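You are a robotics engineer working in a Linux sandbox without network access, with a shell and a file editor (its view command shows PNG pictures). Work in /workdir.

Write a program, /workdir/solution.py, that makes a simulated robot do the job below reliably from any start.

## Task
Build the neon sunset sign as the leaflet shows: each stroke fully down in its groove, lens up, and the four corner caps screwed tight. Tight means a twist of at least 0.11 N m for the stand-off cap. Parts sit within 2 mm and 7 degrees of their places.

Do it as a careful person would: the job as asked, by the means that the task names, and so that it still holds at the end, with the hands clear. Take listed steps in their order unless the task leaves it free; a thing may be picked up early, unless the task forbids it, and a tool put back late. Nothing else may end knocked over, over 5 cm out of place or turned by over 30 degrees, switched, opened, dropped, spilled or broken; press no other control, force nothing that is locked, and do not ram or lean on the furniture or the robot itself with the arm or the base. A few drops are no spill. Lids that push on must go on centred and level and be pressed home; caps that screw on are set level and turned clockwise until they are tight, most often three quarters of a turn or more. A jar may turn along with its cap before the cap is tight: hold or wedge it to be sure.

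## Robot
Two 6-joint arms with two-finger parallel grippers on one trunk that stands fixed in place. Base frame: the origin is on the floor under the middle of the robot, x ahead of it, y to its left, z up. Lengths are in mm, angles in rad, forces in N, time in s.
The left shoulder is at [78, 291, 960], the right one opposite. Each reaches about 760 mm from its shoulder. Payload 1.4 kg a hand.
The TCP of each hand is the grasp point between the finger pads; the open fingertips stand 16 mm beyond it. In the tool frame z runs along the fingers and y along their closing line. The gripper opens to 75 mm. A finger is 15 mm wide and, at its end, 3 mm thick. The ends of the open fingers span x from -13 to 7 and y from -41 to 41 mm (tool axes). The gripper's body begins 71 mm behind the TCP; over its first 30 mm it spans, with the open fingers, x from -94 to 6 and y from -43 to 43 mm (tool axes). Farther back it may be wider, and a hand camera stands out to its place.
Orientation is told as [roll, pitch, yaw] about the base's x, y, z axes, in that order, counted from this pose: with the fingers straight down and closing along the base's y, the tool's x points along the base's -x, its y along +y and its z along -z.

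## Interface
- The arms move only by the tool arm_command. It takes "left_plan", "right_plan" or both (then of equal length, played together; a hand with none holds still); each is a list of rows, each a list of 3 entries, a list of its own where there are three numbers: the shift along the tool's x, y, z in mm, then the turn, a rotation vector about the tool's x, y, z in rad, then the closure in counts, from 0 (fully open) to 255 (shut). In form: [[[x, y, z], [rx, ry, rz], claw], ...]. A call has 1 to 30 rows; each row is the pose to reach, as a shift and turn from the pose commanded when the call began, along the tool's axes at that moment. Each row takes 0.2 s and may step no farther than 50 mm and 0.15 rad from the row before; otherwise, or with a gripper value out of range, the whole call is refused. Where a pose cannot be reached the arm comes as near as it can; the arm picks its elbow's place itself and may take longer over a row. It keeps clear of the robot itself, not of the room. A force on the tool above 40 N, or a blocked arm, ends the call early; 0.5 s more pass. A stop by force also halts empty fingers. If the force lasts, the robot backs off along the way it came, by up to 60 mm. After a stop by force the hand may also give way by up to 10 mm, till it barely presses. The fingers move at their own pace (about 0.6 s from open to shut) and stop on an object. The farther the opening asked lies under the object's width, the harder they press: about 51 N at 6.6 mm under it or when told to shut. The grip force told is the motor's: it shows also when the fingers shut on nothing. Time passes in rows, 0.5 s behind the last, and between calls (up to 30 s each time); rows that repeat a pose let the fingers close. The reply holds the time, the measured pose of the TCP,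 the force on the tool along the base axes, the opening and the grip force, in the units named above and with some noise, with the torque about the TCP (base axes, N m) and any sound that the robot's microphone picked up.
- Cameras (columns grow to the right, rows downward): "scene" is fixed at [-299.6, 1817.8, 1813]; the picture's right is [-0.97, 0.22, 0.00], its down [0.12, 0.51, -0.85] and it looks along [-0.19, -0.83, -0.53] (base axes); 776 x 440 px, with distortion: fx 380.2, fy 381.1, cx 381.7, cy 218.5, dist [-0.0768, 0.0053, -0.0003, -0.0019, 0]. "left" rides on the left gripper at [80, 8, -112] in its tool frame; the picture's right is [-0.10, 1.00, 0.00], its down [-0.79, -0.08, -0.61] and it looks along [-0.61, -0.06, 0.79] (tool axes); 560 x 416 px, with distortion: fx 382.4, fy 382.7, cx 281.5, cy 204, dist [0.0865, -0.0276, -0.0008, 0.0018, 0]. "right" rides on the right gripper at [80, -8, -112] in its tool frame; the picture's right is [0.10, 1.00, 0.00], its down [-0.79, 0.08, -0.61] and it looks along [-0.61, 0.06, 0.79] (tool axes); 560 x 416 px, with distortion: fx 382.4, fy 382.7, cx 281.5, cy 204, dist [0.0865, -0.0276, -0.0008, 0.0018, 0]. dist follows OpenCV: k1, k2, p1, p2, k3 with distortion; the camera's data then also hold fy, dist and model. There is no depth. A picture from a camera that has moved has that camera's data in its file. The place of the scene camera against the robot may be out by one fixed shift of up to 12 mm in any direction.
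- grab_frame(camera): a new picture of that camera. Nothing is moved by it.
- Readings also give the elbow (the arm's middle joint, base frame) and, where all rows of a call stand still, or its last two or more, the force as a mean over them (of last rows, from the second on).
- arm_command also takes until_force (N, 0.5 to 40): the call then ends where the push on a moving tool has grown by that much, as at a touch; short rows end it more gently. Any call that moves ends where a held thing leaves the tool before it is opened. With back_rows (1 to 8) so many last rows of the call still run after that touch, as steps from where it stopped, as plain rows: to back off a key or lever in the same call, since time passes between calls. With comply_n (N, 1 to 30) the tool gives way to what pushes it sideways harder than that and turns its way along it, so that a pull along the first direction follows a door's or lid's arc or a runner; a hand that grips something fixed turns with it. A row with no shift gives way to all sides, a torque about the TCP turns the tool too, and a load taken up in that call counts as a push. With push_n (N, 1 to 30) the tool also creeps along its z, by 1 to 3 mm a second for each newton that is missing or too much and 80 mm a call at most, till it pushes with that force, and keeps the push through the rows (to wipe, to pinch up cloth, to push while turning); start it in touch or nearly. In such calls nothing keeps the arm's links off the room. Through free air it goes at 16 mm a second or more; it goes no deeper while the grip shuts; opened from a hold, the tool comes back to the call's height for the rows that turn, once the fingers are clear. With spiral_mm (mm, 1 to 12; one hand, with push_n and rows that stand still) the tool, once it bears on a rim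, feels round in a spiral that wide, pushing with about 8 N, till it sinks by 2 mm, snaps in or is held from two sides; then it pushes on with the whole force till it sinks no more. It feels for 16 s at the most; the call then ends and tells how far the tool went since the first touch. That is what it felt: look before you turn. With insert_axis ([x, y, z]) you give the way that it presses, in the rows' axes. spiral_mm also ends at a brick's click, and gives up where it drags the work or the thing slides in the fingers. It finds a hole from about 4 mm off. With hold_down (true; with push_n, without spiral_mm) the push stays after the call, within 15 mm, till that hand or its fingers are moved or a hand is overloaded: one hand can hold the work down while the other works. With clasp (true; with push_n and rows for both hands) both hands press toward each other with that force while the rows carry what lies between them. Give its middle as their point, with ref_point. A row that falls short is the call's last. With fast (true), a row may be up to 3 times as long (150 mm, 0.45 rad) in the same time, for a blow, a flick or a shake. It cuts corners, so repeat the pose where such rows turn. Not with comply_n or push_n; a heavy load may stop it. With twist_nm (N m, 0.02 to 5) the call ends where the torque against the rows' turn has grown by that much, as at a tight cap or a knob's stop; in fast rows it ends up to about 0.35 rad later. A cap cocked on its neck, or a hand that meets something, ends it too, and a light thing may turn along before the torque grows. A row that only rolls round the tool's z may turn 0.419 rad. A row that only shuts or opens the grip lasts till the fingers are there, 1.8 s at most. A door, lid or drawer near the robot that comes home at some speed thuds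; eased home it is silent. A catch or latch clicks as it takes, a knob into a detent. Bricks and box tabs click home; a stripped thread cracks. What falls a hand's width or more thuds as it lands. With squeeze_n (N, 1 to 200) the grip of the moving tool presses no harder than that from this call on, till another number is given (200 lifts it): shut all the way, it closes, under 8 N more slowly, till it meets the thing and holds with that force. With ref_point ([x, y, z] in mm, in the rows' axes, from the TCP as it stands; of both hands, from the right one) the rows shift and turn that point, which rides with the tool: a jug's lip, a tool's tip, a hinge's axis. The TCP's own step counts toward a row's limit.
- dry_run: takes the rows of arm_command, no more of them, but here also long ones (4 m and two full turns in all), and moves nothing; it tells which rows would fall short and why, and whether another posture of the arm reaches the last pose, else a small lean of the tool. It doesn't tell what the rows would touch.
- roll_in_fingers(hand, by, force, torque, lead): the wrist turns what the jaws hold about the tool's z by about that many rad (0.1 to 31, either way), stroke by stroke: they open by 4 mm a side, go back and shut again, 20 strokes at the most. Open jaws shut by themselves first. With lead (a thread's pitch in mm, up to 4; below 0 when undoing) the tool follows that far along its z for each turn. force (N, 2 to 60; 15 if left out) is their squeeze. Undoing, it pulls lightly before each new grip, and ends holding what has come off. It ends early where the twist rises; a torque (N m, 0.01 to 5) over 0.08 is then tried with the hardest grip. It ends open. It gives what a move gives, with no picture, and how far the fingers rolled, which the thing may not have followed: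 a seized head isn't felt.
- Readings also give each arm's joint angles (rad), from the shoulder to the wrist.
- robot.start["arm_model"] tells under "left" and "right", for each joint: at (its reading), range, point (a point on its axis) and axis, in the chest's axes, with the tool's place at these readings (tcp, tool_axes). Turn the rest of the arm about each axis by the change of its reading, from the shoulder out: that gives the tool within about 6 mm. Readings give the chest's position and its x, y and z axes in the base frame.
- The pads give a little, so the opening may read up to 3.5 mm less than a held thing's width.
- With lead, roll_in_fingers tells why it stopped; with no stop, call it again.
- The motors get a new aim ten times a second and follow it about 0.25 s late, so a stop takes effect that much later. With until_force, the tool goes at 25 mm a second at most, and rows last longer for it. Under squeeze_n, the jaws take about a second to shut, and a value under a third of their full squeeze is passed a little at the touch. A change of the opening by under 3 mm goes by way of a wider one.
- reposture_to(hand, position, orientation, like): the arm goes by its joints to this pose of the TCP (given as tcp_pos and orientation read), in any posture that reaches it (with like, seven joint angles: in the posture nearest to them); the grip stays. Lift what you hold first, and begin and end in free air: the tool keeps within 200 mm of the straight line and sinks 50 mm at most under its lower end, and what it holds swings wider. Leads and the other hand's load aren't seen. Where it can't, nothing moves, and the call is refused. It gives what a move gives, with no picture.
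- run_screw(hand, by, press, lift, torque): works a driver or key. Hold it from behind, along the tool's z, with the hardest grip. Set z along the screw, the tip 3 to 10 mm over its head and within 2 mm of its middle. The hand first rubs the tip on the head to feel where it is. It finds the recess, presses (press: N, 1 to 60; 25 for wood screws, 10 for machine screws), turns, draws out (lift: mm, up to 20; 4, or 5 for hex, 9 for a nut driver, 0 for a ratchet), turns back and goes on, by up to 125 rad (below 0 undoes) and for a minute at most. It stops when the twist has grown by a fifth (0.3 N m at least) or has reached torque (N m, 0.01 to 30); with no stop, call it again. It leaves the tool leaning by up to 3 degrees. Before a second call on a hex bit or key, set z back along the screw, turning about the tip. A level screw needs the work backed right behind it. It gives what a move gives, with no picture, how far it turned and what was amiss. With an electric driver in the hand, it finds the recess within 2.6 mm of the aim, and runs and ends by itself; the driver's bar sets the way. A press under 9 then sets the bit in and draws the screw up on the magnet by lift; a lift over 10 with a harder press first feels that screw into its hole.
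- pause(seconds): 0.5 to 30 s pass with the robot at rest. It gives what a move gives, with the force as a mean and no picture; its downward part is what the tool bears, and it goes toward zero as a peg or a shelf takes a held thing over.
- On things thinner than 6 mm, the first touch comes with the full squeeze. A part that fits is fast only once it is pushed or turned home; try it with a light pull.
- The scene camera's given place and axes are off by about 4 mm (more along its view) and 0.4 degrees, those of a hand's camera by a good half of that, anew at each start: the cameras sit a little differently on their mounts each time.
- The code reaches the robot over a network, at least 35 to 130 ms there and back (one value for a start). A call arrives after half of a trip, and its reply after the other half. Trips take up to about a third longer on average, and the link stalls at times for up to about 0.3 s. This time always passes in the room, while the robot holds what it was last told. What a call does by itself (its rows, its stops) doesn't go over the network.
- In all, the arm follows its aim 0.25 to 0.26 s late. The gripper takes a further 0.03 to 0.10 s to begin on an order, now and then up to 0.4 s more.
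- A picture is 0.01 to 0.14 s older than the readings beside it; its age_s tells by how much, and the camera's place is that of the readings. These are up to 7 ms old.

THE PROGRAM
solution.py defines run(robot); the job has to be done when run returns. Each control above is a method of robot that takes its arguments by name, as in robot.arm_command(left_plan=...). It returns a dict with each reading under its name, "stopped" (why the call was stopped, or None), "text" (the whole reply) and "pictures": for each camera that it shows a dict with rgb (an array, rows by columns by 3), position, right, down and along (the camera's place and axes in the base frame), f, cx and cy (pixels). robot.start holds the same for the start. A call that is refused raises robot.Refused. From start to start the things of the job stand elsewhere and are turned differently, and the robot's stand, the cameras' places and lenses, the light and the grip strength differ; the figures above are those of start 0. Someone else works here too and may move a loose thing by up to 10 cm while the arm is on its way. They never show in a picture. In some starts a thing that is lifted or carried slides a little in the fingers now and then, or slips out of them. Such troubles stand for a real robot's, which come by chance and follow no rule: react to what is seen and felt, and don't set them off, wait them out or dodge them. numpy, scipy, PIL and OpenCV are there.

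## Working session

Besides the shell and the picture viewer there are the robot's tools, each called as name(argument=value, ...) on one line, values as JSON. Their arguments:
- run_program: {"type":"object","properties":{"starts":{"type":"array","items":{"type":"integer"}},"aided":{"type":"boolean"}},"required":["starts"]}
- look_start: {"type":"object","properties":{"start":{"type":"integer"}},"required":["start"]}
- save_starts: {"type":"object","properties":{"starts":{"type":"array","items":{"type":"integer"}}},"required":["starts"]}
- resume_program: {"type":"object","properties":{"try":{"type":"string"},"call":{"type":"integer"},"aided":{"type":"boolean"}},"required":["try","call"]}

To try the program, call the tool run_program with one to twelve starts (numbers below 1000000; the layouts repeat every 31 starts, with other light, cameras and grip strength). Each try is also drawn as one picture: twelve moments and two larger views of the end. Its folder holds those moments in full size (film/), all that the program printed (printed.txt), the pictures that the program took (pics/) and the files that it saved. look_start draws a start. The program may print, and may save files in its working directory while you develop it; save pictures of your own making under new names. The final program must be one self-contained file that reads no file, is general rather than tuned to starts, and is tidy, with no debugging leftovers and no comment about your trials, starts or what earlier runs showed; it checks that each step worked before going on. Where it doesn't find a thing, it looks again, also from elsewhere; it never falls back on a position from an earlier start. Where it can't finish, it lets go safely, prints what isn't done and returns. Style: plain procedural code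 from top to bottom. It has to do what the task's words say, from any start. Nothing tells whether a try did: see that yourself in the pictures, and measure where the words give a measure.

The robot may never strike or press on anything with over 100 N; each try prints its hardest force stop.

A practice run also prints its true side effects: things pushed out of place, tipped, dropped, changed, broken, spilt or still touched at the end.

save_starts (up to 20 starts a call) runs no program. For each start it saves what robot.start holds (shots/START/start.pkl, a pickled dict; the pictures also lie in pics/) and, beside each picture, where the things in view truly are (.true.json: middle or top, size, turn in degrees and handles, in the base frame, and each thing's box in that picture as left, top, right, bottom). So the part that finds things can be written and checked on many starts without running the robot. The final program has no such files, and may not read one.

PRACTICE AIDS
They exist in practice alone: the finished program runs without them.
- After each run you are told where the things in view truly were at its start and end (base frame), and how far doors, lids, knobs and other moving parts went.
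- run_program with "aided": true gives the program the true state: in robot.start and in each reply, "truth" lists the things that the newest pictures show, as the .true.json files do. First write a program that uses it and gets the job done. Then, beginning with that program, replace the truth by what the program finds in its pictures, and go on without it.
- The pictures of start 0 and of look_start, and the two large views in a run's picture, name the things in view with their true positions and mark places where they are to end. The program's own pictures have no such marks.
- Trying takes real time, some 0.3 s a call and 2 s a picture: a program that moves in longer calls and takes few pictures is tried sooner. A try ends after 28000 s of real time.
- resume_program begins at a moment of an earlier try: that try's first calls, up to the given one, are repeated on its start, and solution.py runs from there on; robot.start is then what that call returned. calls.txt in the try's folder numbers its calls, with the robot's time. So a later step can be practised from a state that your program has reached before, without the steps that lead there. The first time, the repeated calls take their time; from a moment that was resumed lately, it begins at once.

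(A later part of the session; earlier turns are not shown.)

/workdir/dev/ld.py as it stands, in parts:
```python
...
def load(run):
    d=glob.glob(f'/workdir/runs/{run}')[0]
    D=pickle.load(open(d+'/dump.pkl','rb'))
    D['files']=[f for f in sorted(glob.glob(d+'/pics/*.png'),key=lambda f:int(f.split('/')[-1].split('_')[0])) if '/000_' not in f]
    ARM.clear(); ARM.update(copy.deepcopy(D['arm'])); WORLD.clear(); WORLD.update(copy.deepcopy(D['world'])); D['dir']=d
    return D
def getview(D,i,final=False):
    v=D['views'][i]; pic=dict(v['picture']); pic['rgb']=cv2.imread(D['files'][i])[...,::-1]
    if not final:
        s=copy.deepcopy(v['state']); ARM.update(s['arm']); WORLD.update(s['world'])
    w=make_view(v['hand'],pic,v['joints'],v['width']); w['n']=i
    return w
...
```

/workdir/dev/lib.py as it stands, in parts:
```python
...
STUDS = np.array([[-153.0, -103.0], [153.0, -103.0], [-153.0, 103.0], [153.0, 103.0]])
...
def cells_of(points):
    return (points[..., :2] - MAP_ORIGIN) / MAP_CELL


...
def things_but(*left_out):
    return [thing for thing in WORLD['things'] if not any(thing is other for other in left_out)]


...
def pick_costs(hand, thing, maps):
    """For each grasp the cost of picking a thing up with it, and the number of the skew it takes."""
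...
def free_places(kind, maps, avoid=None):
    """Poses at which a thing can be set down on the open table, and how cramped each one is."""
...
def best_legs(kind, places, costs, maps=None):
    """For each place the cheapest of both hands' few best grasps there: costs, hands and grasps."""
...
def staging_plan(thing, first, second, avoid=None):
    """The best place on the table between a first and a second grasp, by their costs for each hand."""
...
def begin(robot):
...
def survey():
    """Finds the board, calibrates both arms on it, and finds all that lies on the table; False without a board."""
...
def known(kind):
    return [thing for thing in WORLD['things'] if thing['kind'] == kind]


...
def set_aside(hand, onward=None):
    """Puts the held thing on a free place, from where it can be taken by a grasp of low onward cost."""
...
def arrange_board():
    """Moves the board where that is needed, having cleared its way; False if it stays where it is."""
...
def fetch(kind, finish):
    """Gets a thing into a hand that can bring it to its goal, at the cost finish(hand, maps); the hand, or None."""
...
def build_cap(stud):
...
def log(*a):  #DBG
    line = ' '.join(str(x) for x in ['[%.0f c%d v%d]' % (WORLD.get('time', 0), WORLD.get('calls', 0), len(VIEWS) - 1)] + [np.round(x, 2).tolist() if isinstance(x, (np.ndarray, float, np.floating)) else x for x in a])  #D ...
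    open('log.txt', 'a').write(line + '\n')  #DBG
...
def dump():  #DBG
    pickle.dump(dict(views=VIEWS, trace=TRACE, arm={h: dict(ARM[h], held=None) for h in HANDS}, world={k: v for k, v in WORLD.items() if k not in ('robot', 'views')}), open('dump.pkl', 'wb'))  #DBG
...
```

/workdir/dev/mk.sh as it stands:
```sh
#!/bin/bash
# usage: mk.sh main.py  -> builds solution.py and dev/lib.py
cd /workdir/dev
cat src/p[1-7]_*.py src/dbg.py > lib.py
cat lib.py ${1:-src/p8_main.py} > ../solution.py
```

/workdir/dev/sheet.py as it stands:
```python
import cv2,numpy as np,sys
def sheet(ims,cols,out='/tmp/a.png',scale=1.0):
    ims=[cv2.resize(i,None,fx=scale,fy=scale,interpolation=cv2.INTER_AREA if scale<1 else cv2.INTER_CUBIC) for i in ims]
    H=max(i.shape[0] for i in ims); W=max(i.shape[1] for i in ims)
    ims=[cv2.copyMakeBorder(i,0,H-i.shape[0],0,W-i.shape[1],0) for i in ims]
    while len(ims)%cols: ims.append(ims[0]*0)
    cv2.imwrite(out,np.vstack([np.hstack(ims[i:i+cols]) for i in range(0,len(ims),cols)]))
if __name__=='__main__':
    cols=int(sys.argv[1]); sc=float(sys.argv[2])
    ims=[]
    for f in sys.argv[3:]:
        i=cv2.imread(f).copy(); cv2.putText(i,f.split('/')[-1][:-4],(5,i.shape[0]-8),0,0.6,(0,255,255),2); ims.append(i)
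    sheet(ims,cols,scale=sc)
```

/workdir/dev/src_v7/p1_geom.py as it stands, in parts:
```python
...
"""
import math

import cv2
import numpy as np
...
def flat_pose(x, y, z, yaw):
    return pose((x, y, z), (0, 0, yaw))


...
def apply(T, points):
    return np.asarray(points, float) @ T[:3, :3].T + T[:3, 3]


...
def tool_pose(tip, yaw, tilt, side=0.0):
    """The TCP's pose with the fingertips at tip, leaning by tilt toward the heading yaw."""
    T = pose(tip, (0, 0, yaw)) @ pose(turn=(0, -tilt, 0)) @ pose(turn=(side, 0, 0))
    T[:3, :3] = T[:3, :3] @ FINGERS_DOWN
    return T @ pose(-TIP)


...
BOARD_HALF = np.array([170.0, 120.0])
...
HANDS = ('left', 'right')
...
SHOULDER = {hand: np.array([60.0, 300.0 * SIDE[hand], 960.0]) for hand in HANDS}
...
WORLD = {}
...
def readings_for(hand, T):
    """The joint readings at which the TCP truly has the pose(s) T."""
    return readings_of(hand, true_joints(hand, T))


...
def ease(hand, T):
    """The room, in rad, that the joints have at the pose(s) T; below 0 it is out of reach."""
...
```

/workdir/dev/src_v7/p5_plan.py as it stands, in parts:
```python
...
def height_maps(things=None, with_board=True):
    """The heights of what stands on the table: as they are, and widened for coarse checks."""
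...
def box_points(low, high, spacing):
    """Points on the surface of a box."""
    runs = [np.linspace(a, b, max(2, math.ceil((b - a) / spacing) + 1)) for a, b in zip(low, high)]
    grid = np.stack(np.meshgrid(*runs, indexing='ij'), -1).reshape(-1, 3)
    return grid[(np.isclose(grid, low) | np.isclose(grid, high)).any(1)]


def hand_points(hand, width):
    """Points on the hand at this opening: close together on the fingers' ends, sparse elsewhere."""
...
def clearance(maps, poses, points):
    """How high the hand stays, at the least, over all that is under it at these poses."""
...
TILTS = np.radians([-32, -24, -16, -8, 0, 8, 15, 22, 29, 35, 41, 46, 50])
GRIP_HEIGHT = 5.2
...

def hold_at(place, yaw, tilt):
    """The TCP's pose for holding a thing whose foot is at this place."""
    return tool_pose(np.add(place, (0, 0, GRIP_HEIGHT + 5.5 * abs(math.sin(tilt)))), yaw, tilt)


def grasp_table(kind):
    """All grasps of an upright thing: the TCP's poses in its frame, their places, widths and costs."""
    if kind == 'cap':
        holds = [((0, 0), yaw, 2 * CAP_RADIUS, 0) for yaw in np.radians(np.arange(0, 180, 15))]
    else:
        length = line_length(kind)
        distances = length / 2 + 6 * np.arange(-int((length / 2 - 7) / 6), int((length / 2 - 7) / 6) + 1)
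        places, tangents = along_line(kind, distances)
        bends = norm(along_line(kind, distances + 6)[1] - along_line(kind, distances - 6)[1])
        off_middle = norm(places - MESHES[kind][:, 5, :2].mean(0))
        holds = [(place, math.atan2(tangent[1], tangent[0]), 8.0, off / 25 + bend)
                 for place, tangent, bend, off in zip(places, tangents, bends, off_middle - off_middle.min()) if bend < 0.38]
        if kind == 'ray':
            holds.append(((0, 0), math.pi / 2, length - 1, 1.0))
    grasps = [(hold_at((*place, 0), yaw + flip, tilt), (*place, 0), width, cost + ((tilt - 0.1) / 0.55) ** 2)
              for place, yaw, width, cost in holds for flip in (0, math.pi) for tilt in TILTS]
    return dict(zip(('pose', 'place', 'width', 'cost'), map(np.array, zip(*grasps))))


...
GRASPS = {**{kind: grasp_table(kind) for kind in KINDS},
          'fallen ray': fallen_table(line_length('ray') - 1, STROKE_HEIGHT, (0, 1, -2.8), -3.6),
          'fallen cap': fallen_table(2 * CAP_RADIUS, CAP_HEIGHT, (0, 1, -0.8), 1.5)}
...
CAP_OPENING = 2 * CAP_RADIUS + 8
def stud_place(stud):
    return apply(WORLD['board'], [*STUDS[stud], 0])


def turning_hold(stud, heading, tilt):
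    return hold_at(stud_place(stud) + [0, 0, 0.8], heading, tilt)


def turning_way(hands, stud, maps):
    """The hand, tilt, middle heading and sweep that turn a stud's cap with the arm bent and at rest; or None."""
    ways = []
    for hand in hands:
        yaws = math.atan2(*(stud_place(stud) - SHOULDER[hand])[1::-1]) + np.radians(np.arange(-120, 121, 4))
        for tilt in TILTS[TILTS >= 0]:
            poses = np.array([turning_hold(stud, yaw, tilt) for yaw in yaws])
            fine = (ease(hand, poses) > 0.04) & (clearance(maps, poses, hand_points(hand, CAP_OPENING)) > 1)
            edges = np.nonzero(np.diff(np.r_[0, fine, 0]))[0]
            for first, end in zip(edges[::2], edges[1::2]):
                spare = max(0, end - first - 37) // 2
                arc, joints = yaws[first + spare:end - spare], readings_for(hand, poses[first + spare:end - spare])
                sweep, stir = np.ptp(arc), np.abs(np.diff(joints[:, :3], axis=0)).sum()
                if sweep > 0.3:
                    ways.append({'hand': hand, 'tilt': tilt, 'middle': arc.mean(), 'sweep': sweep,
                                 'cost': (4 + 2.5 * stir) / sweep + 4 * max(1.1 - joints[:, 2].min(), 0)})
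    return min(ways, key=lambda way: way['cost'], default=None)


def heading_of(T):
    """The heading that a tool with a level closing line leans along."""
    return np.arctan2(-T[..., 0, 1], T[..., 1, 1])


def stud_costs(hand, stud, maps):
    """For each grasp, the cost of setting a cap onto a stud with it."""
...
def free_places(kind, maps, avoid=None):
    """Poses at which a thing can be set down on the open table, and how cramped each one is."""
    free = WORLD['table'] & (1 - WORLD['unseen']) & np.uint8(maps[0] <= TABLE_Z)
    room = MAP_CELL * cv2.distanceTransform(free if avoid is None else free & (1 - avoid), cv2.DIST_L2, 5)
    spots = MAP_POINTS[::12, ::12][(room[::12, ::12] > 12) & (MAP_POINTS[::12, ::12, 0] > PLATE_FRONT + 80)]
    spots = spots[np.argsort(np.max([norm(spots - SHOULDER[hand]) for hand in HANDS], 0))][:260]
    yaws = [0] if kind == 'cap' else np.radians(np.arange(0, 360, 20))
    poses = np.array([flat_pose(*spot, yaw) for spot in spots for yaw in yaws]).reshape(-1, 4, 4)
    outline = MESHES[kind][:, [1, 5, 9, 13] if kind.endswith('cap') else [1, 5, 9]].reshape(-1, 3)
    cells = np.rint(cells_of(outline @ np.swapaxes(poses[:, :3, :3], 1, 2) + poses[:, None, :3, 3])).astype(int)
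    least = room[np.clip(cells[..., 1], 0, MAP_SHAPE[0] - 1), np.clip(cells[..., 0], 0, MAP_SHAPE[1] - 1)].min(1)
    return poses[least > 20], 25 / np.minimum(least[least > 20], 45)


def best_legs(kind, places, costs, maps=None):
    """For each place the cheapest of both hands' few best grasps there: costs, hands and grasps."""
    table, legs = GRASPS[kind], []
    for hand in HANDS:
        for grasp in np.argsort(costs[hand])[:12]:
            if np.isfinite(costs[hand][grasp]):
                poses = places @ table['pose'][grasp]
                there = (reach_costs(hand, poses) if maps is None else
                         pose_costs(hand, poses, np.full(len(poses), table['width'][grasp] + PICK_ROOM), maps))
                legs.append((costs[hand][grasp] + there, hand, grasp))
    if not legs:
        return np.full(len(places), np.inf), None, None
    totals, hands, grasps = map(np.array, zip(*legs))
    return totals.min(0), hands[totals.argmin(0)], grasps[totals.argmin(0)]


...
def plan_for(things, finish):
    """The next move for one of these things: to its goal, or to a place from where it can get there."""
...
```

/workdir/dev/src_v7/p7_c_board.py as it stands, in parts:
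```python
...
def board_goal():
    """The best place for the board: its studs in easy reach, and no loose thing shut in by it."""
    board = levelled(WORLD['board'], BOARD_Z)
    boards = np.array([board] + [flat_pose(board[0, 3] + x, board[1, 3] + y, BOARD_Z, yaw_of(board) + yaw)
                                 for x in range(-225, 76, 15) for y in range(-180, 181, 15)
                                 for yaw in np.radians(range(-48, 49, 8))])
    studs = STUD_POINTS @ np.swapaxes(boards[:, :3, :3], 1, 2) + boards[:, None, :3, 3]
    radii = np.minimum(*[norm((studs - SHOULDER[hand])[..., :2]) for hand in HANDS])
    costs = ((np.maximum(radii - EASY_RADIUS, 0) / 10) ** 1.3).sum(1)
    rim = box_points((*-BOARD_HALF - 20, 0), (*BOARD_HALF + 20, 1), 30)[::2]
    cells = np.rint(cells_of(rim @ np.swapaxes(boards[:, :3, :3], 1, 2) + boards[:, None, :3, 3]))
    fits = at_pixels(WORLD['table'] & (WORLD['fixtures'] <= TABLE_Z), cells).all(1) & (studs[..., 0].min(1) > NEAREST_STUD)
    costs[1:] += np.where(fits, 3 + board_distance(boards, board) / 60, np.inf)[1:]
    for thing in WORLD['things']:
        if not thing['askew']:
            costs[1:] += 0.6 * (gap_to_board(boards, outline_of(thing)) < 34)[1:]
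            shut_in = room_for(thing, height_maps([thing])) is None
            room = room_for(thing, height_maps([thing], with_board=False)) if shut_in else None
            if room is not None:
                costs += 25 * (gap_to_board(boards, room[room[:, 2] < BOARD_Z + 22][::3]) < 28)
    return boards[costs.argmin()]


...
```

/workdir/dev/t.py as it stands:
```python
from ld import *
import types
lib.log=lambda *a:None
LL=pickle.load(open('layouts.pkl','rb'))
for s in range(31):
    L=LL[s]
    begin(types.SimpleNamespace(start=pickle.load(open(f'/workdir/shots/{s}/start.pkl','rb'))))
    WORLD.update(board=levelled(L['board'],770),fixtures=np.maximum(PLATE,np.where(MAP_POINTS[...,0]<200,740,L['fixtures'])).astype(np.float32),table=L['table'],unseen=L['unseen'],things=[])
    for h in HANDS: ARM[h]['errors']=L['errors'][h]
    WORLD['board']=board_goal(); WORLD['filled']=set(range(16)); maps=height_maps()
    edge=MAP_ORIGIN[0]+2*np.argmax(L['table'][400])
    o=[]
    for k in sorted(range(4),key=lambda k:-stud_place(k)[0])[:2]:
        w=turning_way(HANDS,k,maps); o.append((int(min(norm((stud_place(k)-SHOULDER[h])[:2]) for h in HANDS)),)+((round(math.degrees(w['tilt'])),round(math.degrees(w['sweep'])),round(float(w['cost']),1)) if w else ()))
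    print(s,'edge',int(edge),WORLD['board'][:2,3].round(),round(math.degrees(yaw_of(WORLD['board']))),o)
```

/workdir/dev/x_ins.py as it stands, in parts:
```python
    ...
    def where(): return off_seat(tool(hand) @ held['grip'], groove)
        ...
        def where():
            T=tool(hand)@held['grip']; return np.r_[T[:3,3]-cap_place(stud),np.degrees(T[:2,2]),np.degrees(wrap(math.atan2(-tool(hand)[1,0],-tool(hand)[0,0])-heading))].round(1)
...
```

```bash
cd /workdir/dev; cp -r src src_v8; python3 - <<'E'
import re
p='src/p5_plan.py'; s=open(p).read()
old=s[s.index("def turning_way(hands"):s.index("def heading_of(T)")]
new='''def turning_way(hands, stud, maps):
    """The hand, tilt, middle heading and sweep that turn a stud's cap with the arm bent and at rest; or None."""
    ways = []
    for hand, tilt in product(hands, TILTS[TILTS >= 0]):
        yaws = math.atan2(*(stud_place(stud) - SHOULDER[hand])[1::-1]) + np.radians(np.arange(-120, 121, 4))
        poses = np.array([turning_hold(stud, yaw, tilt) for yaw in yaws])
        fine = (ease(hand, poses) > 0.04) & (clearance(maps, poses, hand_points(hand, CAP_OPENING)) > 1)
        joints = readings_for(hand, poses)
        for elbow, risk in ((1.0, 0), (0.85, 0.7), (0.72, 1.5), (0.5, 8)):
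            edges = np.nonzero(np.diff(np.r_[0, fine & (joints[:, 2] > elbow), 0]))[0]
            for first, end in zip(edges[::2], edges[1::2]):
                spare = max(0, end - first - 37) // 2
                arc = slice(first + spare, end - spare)
                sweep, stir = np.ptp(yaws[arc]), np.abs(np.diff(joints[arc, :3], axis=0)).sum()
                if sweep > 0.3:
                    ways.append({'hand': hand, 'tilt': tilt, 'middle': yaws[arc].mean(), 'sweep': sweep,
                                 'cost': (4 + 6 * stir) / sweep + risk})
    return min(ways, key=lambda way: way['cost'], default=None)


'''
s=s.replace(old,new)
s=s.replace("""    yaws = [0] if kind == 'cap' else np.radians(np.arange(0, 360, 20))
    poses = np.array([flat_pose(*spot, yaw) for spot in spots for yaw in yaws]).reshape(-1, 4, 4)
""","""    poses = np.array([flat_pose(*spot, yaw) for spot in spots for yaw in np.radians(range(0, 360, 20))]).reshape(-1, 4, 4)
""")
s=s.replace('''def hold_at(place, yaw, tilt):
    """The TCP's pose for holding a thing whose foot is at this place."""
    return tool_pose(np.add(place, (0, 0, GRIP_HEIGHT + 5.5 * abs(math.sin(tilt)))), yaw, tilt)
''','''def hold_at(place, yaw, tilt, past=0.0):
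    """The TCP's pose for holding a thing whose foot is at this place; leaning fingers may reach past it."""
    tip = (past * math.sin(tilt), 0, GRIP_HEIGHT + 5.5 * abs(math.sin(tilt)))
    return tool_pose(apply(flat_pose(*place, yaw), tip), yaw, tilt)
''')
s=s.replace("""    grasps = [(hold_at((*place, 0), yaw + flip, tilt), (*place, 0), width, cost + ((tilt - 0.1) / 0.55) ** 2)
""","""    # A cap that is caught short of its middle would be squeezed out.
    past = 5.0 if kind == 'cap' else 0.0
    grasps = [(hold_at((*place, 0), yaw + flip, tilt, past), (*place, 0), width, cost + ((tilt - 0.1) / 0.55) ** 2)
""")
open(p,'w').write(s)
p='src/p1_geom.py'; s=open(p).read()
s=s.replace("import math\n","import math\nfrom itertools import product\n",1); open(p,'w').write(s)
p='src/p7_c_board.py'; s=open(p).read()
s=s.replace("for x in range(-225, 76, 15)","for x in range(-220, 71, 10)").replace("rim = box_points((*-BOARD_HALF - 20, 0), (*BOARD_HALF + 20, 1), 30)","rim = box_points((*-BOARD_HALF - 16, 0), (*BOARD_HALF + 16, 1), 30)")
open(p,'w').write(s)
E
./mk.sh; python3 t.py; cat x_cap.py; python3 - <<'E'
from ld import *
D=load('027_start57')
v=getview(D,108)
maps=height_maps()
fin={h:stud_costs(h,3,maps) for h in HANDS}
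for t in WORLD['things']: t['troubles']={h:np.zeros(len(GRASPS[t['kind']]['cost'])) for h in HANDS}
import time; t0=time.time()
p=plan_for(known('cap'),fin); print({k:v for k,v in p.items() if k!='thing'},p['thing']['pose'][:3,3],time.time()-t0)
E
```

```text
0 edge 234 [421. -30.] -88 [(485, 15, 144, 2.6), (489, 8, 88, 4.0)]
1 edge 224 [428.  25.] -93 [(494, 8, 148, 2.9), (493, 15, 144, 2.7)]
2 edge 170 [422. -27.] -85 [(493, 15, 144, 2.7), (481, 8, 112, 2.6)]
3 edge 232 [423. -62.] -82 [(495, 15, 144, 2.7), (486, 8, 136, 3.0)]
4 edge 190 [423. -86.] -85 [(485, 15, 144, 2.6), (503, 8, 120, 4.1)]
5 edge 196 [399. -70.] -94 [(504, 15, 72, 4.0), (436, 8, 144, 2.1)]
6 edge 222 [423. -84.] -81 [(494, 15, 144, 2.7), (490, 8, 128, 3.1)]
7 edge 236 [425. -66.] -83 [(495, 15, 144, 2.7), (490, 8, 124, 3.2)]
8 edge 284 [ 427. -295.] -90 [(493, 15, 144, 2.7), (495, 8, 116, 3.3)]
9 edge 190 [424.  30.] -93 [(489, 8, 104, 3.6), (491, 15, 144, 2.7)]
10 edge 234 [427. -37.] -85 [(496, 15, 144, 2.7), (489, 15, 104, 3.4)]
11 edge 268 [422.  22.] 87 [(491, 15, 144, 2.7), (484, 8, 144, 2.2)]
12 edge 334 [484.   3.] -91 [(549, 29, 44, 8.8), (544, 22, 56, 5.6)]
13 edge 186 [ 406. -118.] -84 [(466, 8, 144, 2.1), (501, 15, 84, 3.7)]
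14 edge 136 [357.  97.] -89 [(470, 8, 144, 2.1), (401, 8, 108, 2.6)]
15 edge 280 [422.   3.] -92 [(492, 8, 100, 3.7), (482, 8, 144, 2.2)]
16 edge 276 [423. -26.] -89 [(483, 8, 144, 2.2), (494, 8, 112, 3.4)]
17 edge 236 [422. -49.] 94 [(488, 15, 144, 2.6), (490, 15, 144, 2.7)]
18 edge 188 [426. -62.] -89 [(480, 8, 148, 2.1), (509, 15, 96, 4.4)]
19 edge 268 [ 458. -236.] -179 [(554, 29, 76, 5.9), (574, 35, 80, 6.6)]
20 edge 278 [422. -16.] -90 [(493, 8, 96, 3.8), (481, 8, 144, 2.1)]
21 edge 238 [424.  88.] -99 [(494, 8, 128, 3.1), (494, 15, 144, 2.7)]
22 edge 176 [423.   2.] -92 [(492, 8, 100, 3.7), (484, 15, 144, 2.6)]
23 edge 178 [411. -81.] -84 [(475, 8, 148, 2.1), (490, 8, 144, 2.9)]
24 edge 226 [413. -93.] -83 [(478, 8, 148, 2.1), (494, 8, 136, 3.0)]
25 edge 196 [433.  42.] -89 [(515, 15, 128, 3.7), (485, 8, 100, 3.0)]
26 edge 294 [435.   5.] -91 [(502, 8, 148, 3.7), (498, 15, 144, 2.7)]
27 edge 238 [425.  36.] -94 [(494, 8, 108, 3.5), (489, 15, 144, 2.7)]
28 edge 284 [426.  13.] -90 [(496, 15, 144, 2.7), (486, 8, 92, 3.2)]
29 edge 226 [412. -88.] -83 [(477, 8, 148, 2.1), (490, 8, 144, 2.9)]
30 edge 216 [423.  28.] -91 [(485, 8, 96, 3.1), (493, 15, 144, 2.7)]

def topple(side):
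    G = GRASPS['cap']
    tilt = np.tile(TILTS, len(G['cost']) // len(TILTS))
    want = math.radians(50 if side else -32)
    hand = fetch('cap', lambda hand, maps: np.where(np.isclose(tilt, want), 0.0, np.inf))
    if hand is None:
        log('no topple'); return
    held, F = ARM[hand]['held'], GRASPS['fallen cap']
    options = [(((F['pose'] - inverse(held['grip'] @ flat_pose(0, 0, 0, yaw) @ inverse(FALLS['cap'])))[:, :3, :3] ** 2).sum((1, 2)), yaw) for yaw in np.radians(np.arange(0, 360, 15))]
    errs, yaw = min(options, key=lambda o: o[0].min())
    grip = held['grip'] @ flat_pose(0, 0, 0, yaw) @ inverse(FALLS['cap'])
    grasp = errs.argmin()
    centre = apply(grip, (0, 0, CAP_RADIUS))
    grip[:3, :3] = F['pose'][grasp, :3, :3].T
    grip[:3, 3] = centre - grip[:3, :3] @ [0, 0, CAP_RADIUS]
    ARM[hand]['held'] = dict(new_thing('fallen cap', levelled(held['pose'], TABLE_Z)), grasp=grasp, grip=grip, taken=grip)
    rise(hand, 45)
    set_aside(hand)
    thing = known('fallen cap')[0]
    log('TOPPLED', thing['pose'][:3, 3], math.degrees(yaw_of(thing['pose'])))
    forget(thing)
    search('cap', thing['pose'][:3, 3])
    log('FOUND', [(t['kind'], t['pose'][:3, 3].round().tolist(), round(math.degrees(yaw_of(t['pose'])))) for t in WORLD['things'][-1:]])
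    if known('fallen cap'):
        stand_up('cap')
    thing = WORLD['things'][-1]
    forget(thing)
    search('cap', thing['pose'][:3, 3])
    log('AFTER', [(t['kind'], t['pose'][:3, 3].round().tolist(), true_near(t['pose'][:3, 3])) for t in WORLD['things'][-1:]])


def run(robot):
    begin(robot)
    try:
        survey()
        topple(0)
        topple(1)
        arrange_board()
        for stud in sorted(range(len(STUDS)), key=lambda stud: -stud_place(stud)[0])[:2]:
            log('STUD', stud)
            build_cap(stud)
    finally:
        dump()
{'cost': np.float64(9.48825375777754), 'hand': 'left', 'grasp': np.int64(142), 'skew': np.int64(0)} [504.99795261 351.90409057 740.        ] 1.658628225326538
```

```bash
cd /workdir/dev; python3 - <<'E'
from ld import *
D=load('027_start57')
v=getview(D,108)
maps=height_maps()
fin={h:stud_costs(h,3,maps) for h in HANDS}
onward={h:fin[h]+GRASPS['cap']['cost'] for h in HANDS}
for t in known('cap'):
    first={h:pick_costs(h,t,maps)[0] for h in HANDS}
    print(t['pose'][:3,3],[first[h].min() for h in HANDS], staging_plan(t,first,onward))
    m=height_maps(things_but(t)); pl,cr=free_places('cap',m)
    a=best_legs('cap',pl,first)[0]; b=best_legs('cap',pl,onward)[0]
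    print(len(pl),np.isfinite(a).sum(),np.isfinite(b).sum(),np.isfinite(a+b).sum(), [ (np.degrees(heading_of(GRASPS['cap']['pose'][g])).round(),round(np.degrees(TILTS[g%13]))) for g in np.argsort(first['left'])[:12]])
print(np.unique(pl[:,:2,3],axis=0)[:200].T.astype(int))
im=np.uint8(np.clip((maps[0]-740)*4,0,255)); im=cv2.cvtColor(im,cv2.COLOR_GRAY2BGR); im[(WORLD['table']>0)&(maps[0]<=740)]=(0,90,0); im[WORLD['unseen']>0]=(0,0,120)
for p in pl[::18]: cv2.circle(im,np.rint(cells_of(p[:3,3])).astype(int).tolist(),2,(0,255,255),-1)
cv2.imwrite('/tmp/a.png',im.transpose(1,0,2)[::-1,::-1])
E
```

```text
[504.99795261 351.90409057 740.        ] [np.float64(0.22688932298626152), np.float64(inf)] {'cost': np.float64(9.929962979972371), 'onward': np.float64(9.502465723261253), 'hand': 'left', 'grasp': np.int64(200), 'place': array([[  0.93969262,   0.34202014,   0.        , 484.        ],
       [ -0.34202014,   0.93969262,   0.        , 232.        ],
       [  0.        ,   0.        ,   1.        , 740.        ],
       [  0.        ,   0.        ,   0.        ,   1.        ]])}
2746 947 2201 947 [(np.float64(90.0), 8), (np.float64(-75.0), 8), (np.float64(75.0), 8), (np.float64(-60.0), 8), (np.float64(60.0), 8), (np.float64(-45.0), 8), (np.float64(45.0), 8), (np.float64(-30.0), 8), (np.float64(30.0), 8), (np.float64(-15.0), 8), (np.float64(15.0), 8), (np.float64(-0.0), 8)]
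[460.23980123 304.25065045 740.        ] [np.float64(0.20628371061304288), np.float64(inf)] {'cost': np.float64(9.91194364143633), 'onward': np.float64(9.481848127848123), 'hand': 'left', 'grasp': np.int64(278), 'place': array([[  0.5      ,   0.8660254,   0.       , 508.       ],
       [ -0.8660254,   0.5      ,   0.       , 280.       ],
       [  0.       ,   0.       ,   1.       , 740.       ],
       [  0.       ,   0.       ,   0.       ,   1.       ]])}
2840 1044 2297 1044 [(np.float64(-0.0), 8), (np.float64(15.0), 8), (np.float64(-15.0), 8), (np.float64(30.0), 8), (np.float64(-30.0), 8), (np.float64(45.0), 8), (np.float64(-45.0), 8), (np.float64(60.0), 8), (np.float64(-60.0), 8), (np.float64(75.0), 8), (np.float64(-75.0), 8), (np.float64(-90.0), 8)]
[412.46409405 495.73384889 740.        ] [np.float64(0.2051149999030194), np.float64(inf)] {'cost': np.float64(9.91274446204165), 'onward': np.float64(9.502465723261253), 'hand': 'left', 'grasp': np.int64(161), 'place': array([[  0.93969262,   0.34202014,   0.        , 484.        ],
       [ -0.34202014,   0.93969262,   0.        , 232.        ],
       [  0.        ,   0.        ,   1.        , 740.        ],
       [  0.        ,   0.        ,   0.        ,   1.        ]])}
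2728 911 2165 911 [(np.float64(30.0), 8), (np.float64(15.0), 8), (np.float64(45.0), 8), (np.float64(-0.0), 8), (np.float64(60.0), 8), (np.float64(-15.0), 8), (np.float64(75.0), 8), (np.float64(-30.0), 8), (np.float64(90.0), 8), (np.float64(-45.0), 8), (np.float64(105.0), 8), (np.float64(-60.0), 8)]
[[ 316  316  316  316  316  340  340  340  340  340  340  340  340  340  340  340  364  364  364  364  364  364  364  364  364  364  388  388  388  388  388  388  388  388  388  388  388  412  412
   412  412  412  412  436  436  436  460  460  460  460  460  484  484  484  508  508  508  508  508  508  508  508  532  532  532  532  532  532  532  532  532  556  556  556  556  556  580  580
   580  604  604  604  604  604  604  604  604  604  604  604  604  604  604  604  604  604  604  604  628  628  628  628  628  628  628  628  628  628  628  628  628  628  628  628  628  652  652
   652  652  652  652  652  652  652  652  652  652  652  652  652  676  676  676  676  676  676  676  676  676  676  700  700  700  700  700  700  700  700  724  724  724  724  724  724  724  748
   748  748]
 [-392 -368 -344 -248 -224 -392 -368 -344 -248 -224  208  232  256  280  400  424 -392 -320 -272 -248 -224  208  232  256  280  400 -248 -224  208  232  256  280  304  328  352  376  400  208  232
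   256  280  304  328  208  232  256 -272  208  232  256  352  208  232  256 -272 -248 -224  208  232  256  280  304 -296 -272 -248 -224  208  232  256  280  304 -224  208  232  256  280 -224  184
   208 -224 -200 -176 -152 -128 -104  -80  -56  -32   -8   16   40   64   88  112  136  160  184  208 -176 -152 -128 -104  -80  -56  -32   -8   16   40   64   88  112  136  160  184  208 -152 -128
  -104  -80  -56  -32   -8   16   40   64   88  112  136  160  184 -128 -104  -80  -56  -32   -8   16   40   64  160 -128 -104  -80  -56  -32   -8   16   40 -104  -80  -56  -32   -8   16   40   16
    40   64]]
```

View /tmp/a.png

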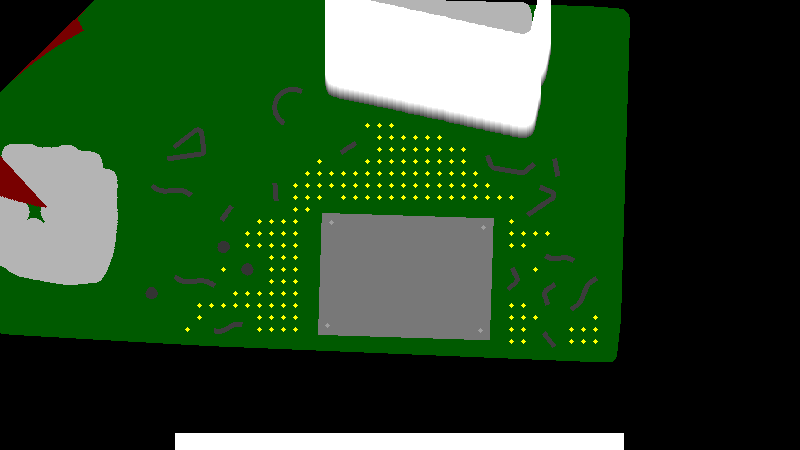

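```bash
cd /workdir/dev; python3 - <<'E'
p='src/p5_plan.py'; s=open(p).read()
s=s.replace('''    """For each place the cheapest of both hands' few best grasps there: costs, hands and grasps."""
    table, legs = GRASPS[kind], []
    for hand in HANDS:
        for grasp in np.argsort(costs[hand])[:12]:
''','''    """For each place the cheapest of both hands' best grasps, in all and at each tilt: costs, hands and grasps."""
    table, legs = GRASPS[kind], []
    for hand in HANDS:
        order = np.argsort(costs[hand])
        for grasp in np.union1d(order[:12], order[np.unique(table['pose'][order, 2, 0].round(2), return_index=True)[1]]):
''')
open(p,'w').write(s)
E
./mk.sh; python3 - <<'E'
from ld import *
D=load('027_start57')
v=getview(D,108)
maps=height_maps()
fin={h:stud_costs(h,3,maps) for h in HANDS}
import time; t0=time.time()
p=plan_for(known('cap'),fin); print({k:v for k,v in p.items() if k!='thing'},p['thing']['pose'][:3,3],time.time()-t0)
E
cat oracle.py | head -80; time python3 oracle.py 26 | tail -5
```

```text
{'cost': np.float64(2.674438682963233), 'onward': np.float64(2.191662880352851), 'hand': 'left', 'grasp': np.int64(160), 'place': array([[ -0.17364818,   0.98480775,   0.        , 364.        ],
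       [ -0.98480775,  -0.17364818,   0.        , 208.        ],
       [  0.        ,   0.        ,   1.        , 740.        ],
       [  0.        ,   0.        ,   0.        ,   1.        ]]), 'skew': np.int64(0)} [412.46409405 495.73384889 740.        ] 2.539518117904663
# whole-job dry run: kinematic robot, oracle vision; catches slips in the code and dead ends in the planning
import sys,time,os,types,math,pickle,numpy as np
src=open('/workdir/dev/lib.py').read()+open('/workdir/dev/src/p8_main.py').read()
def make(s,verbose):
    M=types.ModuleType('m'); exec(compile(src,'/workdir/dev/full.py','exec'),M.__dict__); g=M.__dict__
    import ld
    W,A=M.WORLD,M.ARM; out=[]
    def log(*a):
        line=' '.join(str(np.round(x,1).tolist() if isinstance(x,(np.ndarray,float,np.floating)) else x) for x in a)
        if verbose and not line.startswith(' '): print('[%.0f]'%W.get('time',0),line,flush=True)
        out.append(line)
    g['log']=log; g['trace']=lambda *a:W.setdefault('calls',0); g['keep_view']=lambda *a:None; g['dump']=lambda:None
    class Fake:
        class Refused(Exception): pass
        def __init__(r):
            r.start=pickle.load(open(f'/workdir/shots/{s}/start.pkl','rb')); r.r=dict(r.start); r.T={}; r.shut={h:0 for h in M.HANDS}
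            for h in M.HANDS:
                T=M.pose(r.r[h+'_tcp_pos']); T[:3,:3]=M.Rotation.from_euler('xyz',r.r[h+'_orientation']).as_matrix()@M.FINGERS_DOWN; r.T[h]=T
        def arm_command(r,**k):
            for h in M.HANDS:
                if h+'_plan' in k:
                    p=k[h+'_plan']; prev=np.eye(4); f=3 if k.get('fast') else 1
                    for row in p:
                        T=M.pose(row[0],row[1]); d=M.inverse(prev)@T; assert M.norm(d[:3,3])<=50*f and M.norm(M.turn_of(d))<=.15*f; prev=T
                    r.T[h]=r.T[h]@T; r.r[h+'_tcp_pos']=r.T[h][:3,3].tolist(); r.r[h+'_orientation']=M.Rotation.from_matrix(r.T[h][:3,:3]@M.FINGERS_DOWN).as_euler('xyz').tolist()
                    r.r[h+'_width']=max(75*(1-p[-1][2]/255),r.shut[h])
            r.r['t']+=.2*len(p)+.6; r.r['text']=''; r.r['stopped']=None; return r.r
        def pause(r,seconds): r.r['t']+=seconds+.55; return r.r
        def grab_frame(r,camera): r.r['t']+=.3; return {'pictures':{camera:r.start['pictures'][camera]}}
    R=Fake()
    def survey():
        L=pickle.load(open('/workdir/dev/layouts.pkl','rb'))[s]
        W.update(board=M.levelled(L['board'],770),fixtures=np.maximum(M.PLATE,np.where(M.MAP_POINTS[...,0]<200,740,L['fixtures'])).astype(np.float32),table=L['table'],unseen=L['unseen'])
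        n={}
        for k,T in L['things']:
            n[k]=n.get(k,0)+1
            if n[k]<=M.KIT[k]: W['things'].append(M.new_thing(k,T))
        for h in M.HANDS: A[h]['errors']=L['errors'][h]; A[h]['sights']=[0]*9
        log('N',len(W['things'])); return True
    g['survey']=survey; g['refit']=lambda *a,**k:True; g['see_board']=lambda *a,**k:True; g['locate_board']=lambda *a,**k:True
    g['see_grip']=lambda view,*a:True; g['see_stud']=lambda *a:None
    g['seat_offset']=lambda *a:0.5; g['overlap']=lambda *a:(1,1); g['cap_height']=lambda *a:0.0
    def wrapf(name,before=None,after=None):
        f=g[name]
        def w(*a,**k):
            if before: before(*a,**k)
            x=f(*a,**k); return after(x,*a,**k) if after else x
        g[name]=w
    def shut(h,w): R.shut[h]=w
    wrapf('pick',lambda p:shut(p['hand'],M.GRASPS[p['thing']['kind']]['width'][p['grasp']]-1))
    wrapf('let_go',None,lambda x,h,room:shut(h,0))
    wrapf('pull_board',lambda goal:[shut(h,5) for h in M.HANDS],lambda x,goal:([shut(h,0) for h in M.HANDS],x and W.update(board=goal),x)[2])
    wrapf('press_in',None,lambda x,*a:True); wrapf('press_on',None,lambda x,*a:True)
    wrapf('tighten',lambda stud,way:shut(way['hand'],22),lambda x,stud,way:(shut(way['hand'],0),(True,25.))[1])
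    g['see_cap']=lambda *a:True
    def search(kind,near):
        log('SEARCH',kind,near)
        if W.get('raked') is not None and W['raked']['kind']==kind: W['things'].append(W.pop('raked')); return True
        return False
    g['search']=search
    wrapf('rake',lambda t:W.update(raked=t))
    return M,R,out
if __name__=='__main__':
    open('/workdir/dev/full.py','w').write(src)
    for s in [int(a) for a in sys.argv[1:] if a!='-v']:
        t0=time.time(); M,R,out=make(s,'-v' in sys.argv); M.print=lambda *a:out.append('END '+str(a)); M.run(R)
        c=lambda k:sum(l.startswith(k) for l in out)
        print(s,out[0],'picks',c('closed'),'down',c('DOWN'),'away',c('AWAY'),'pull',c('PULL'),'rake',c('RAKE'),[l for l in out if l.startswith('FAILED')],'tilts',[int(l.split("'tilt', ")[1].split(',')[0]) for l in out if l.startswith('PLAN') and 'tilt' in l and l.endswith("'')")],[l[8:] for l in out if l.startswith('ARRANGE')],'sim %.0f cpu %.0f'%(R.r['t'],time.time()-t0),flush=True)
26 N 20 picks 34 down 14 away 7 pull 1 rake 1 [] tilts [46, 8, 8, 8, 29, 16, 15, 35, 15, 29, 0, 0, 29, 8, 8, 29, 29, 29, 15, 0, 22] ['[545.1, 35.0] -91.2 [435.1, -10.0] -91.2', '[435.1, -10.0] -91.2 [435.1, -10.0] -91.2'] sim 1802 cpu 32
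real	0m32.453s
user	0m31.688s
sys	0m0.231s
```

```bash
cd /workdir/dev; cat > x_steep.py <<'E'


def run(robot):
    begin(robot)
    try:
        survey()
        G = GRASPS['cap']
        tilt = np.tile(TILTS, len(G['cost']) // len(TILTS))
        for want in (50, 50, 46, 50, 50):
            hand = fetch('cap', lambda hand, maps: np.where(np.isclose(tilt, math.radians(want)), 0.0, np.inf))
            if hand:
                set_aside(hand)
                WORLD['things'][-1]['moves'] = 0
        arrange_board()
        for stud in sorted(range(len(STUDS)), key=lambda stud: -stud_place(stud)[0])[:2]:
            log('STUD', stud)
            build_cap(stud)
    finally:
        dump()
E
cp lib.py /tmp/lib_or.py; (python3 oracle.py $(seq 0 2 30) > /tmp/or0.txt 2>&1 &) ; sleep 3; (python3 oracle.py $(seq 1 2 29) > /tmp/or1.txt 2>&1 &); sleep 5; ./mk.sh x_steep.py; tail -3 ../solution.py
```

```text
            build_cap(stud)
    finally:
        dump()
```

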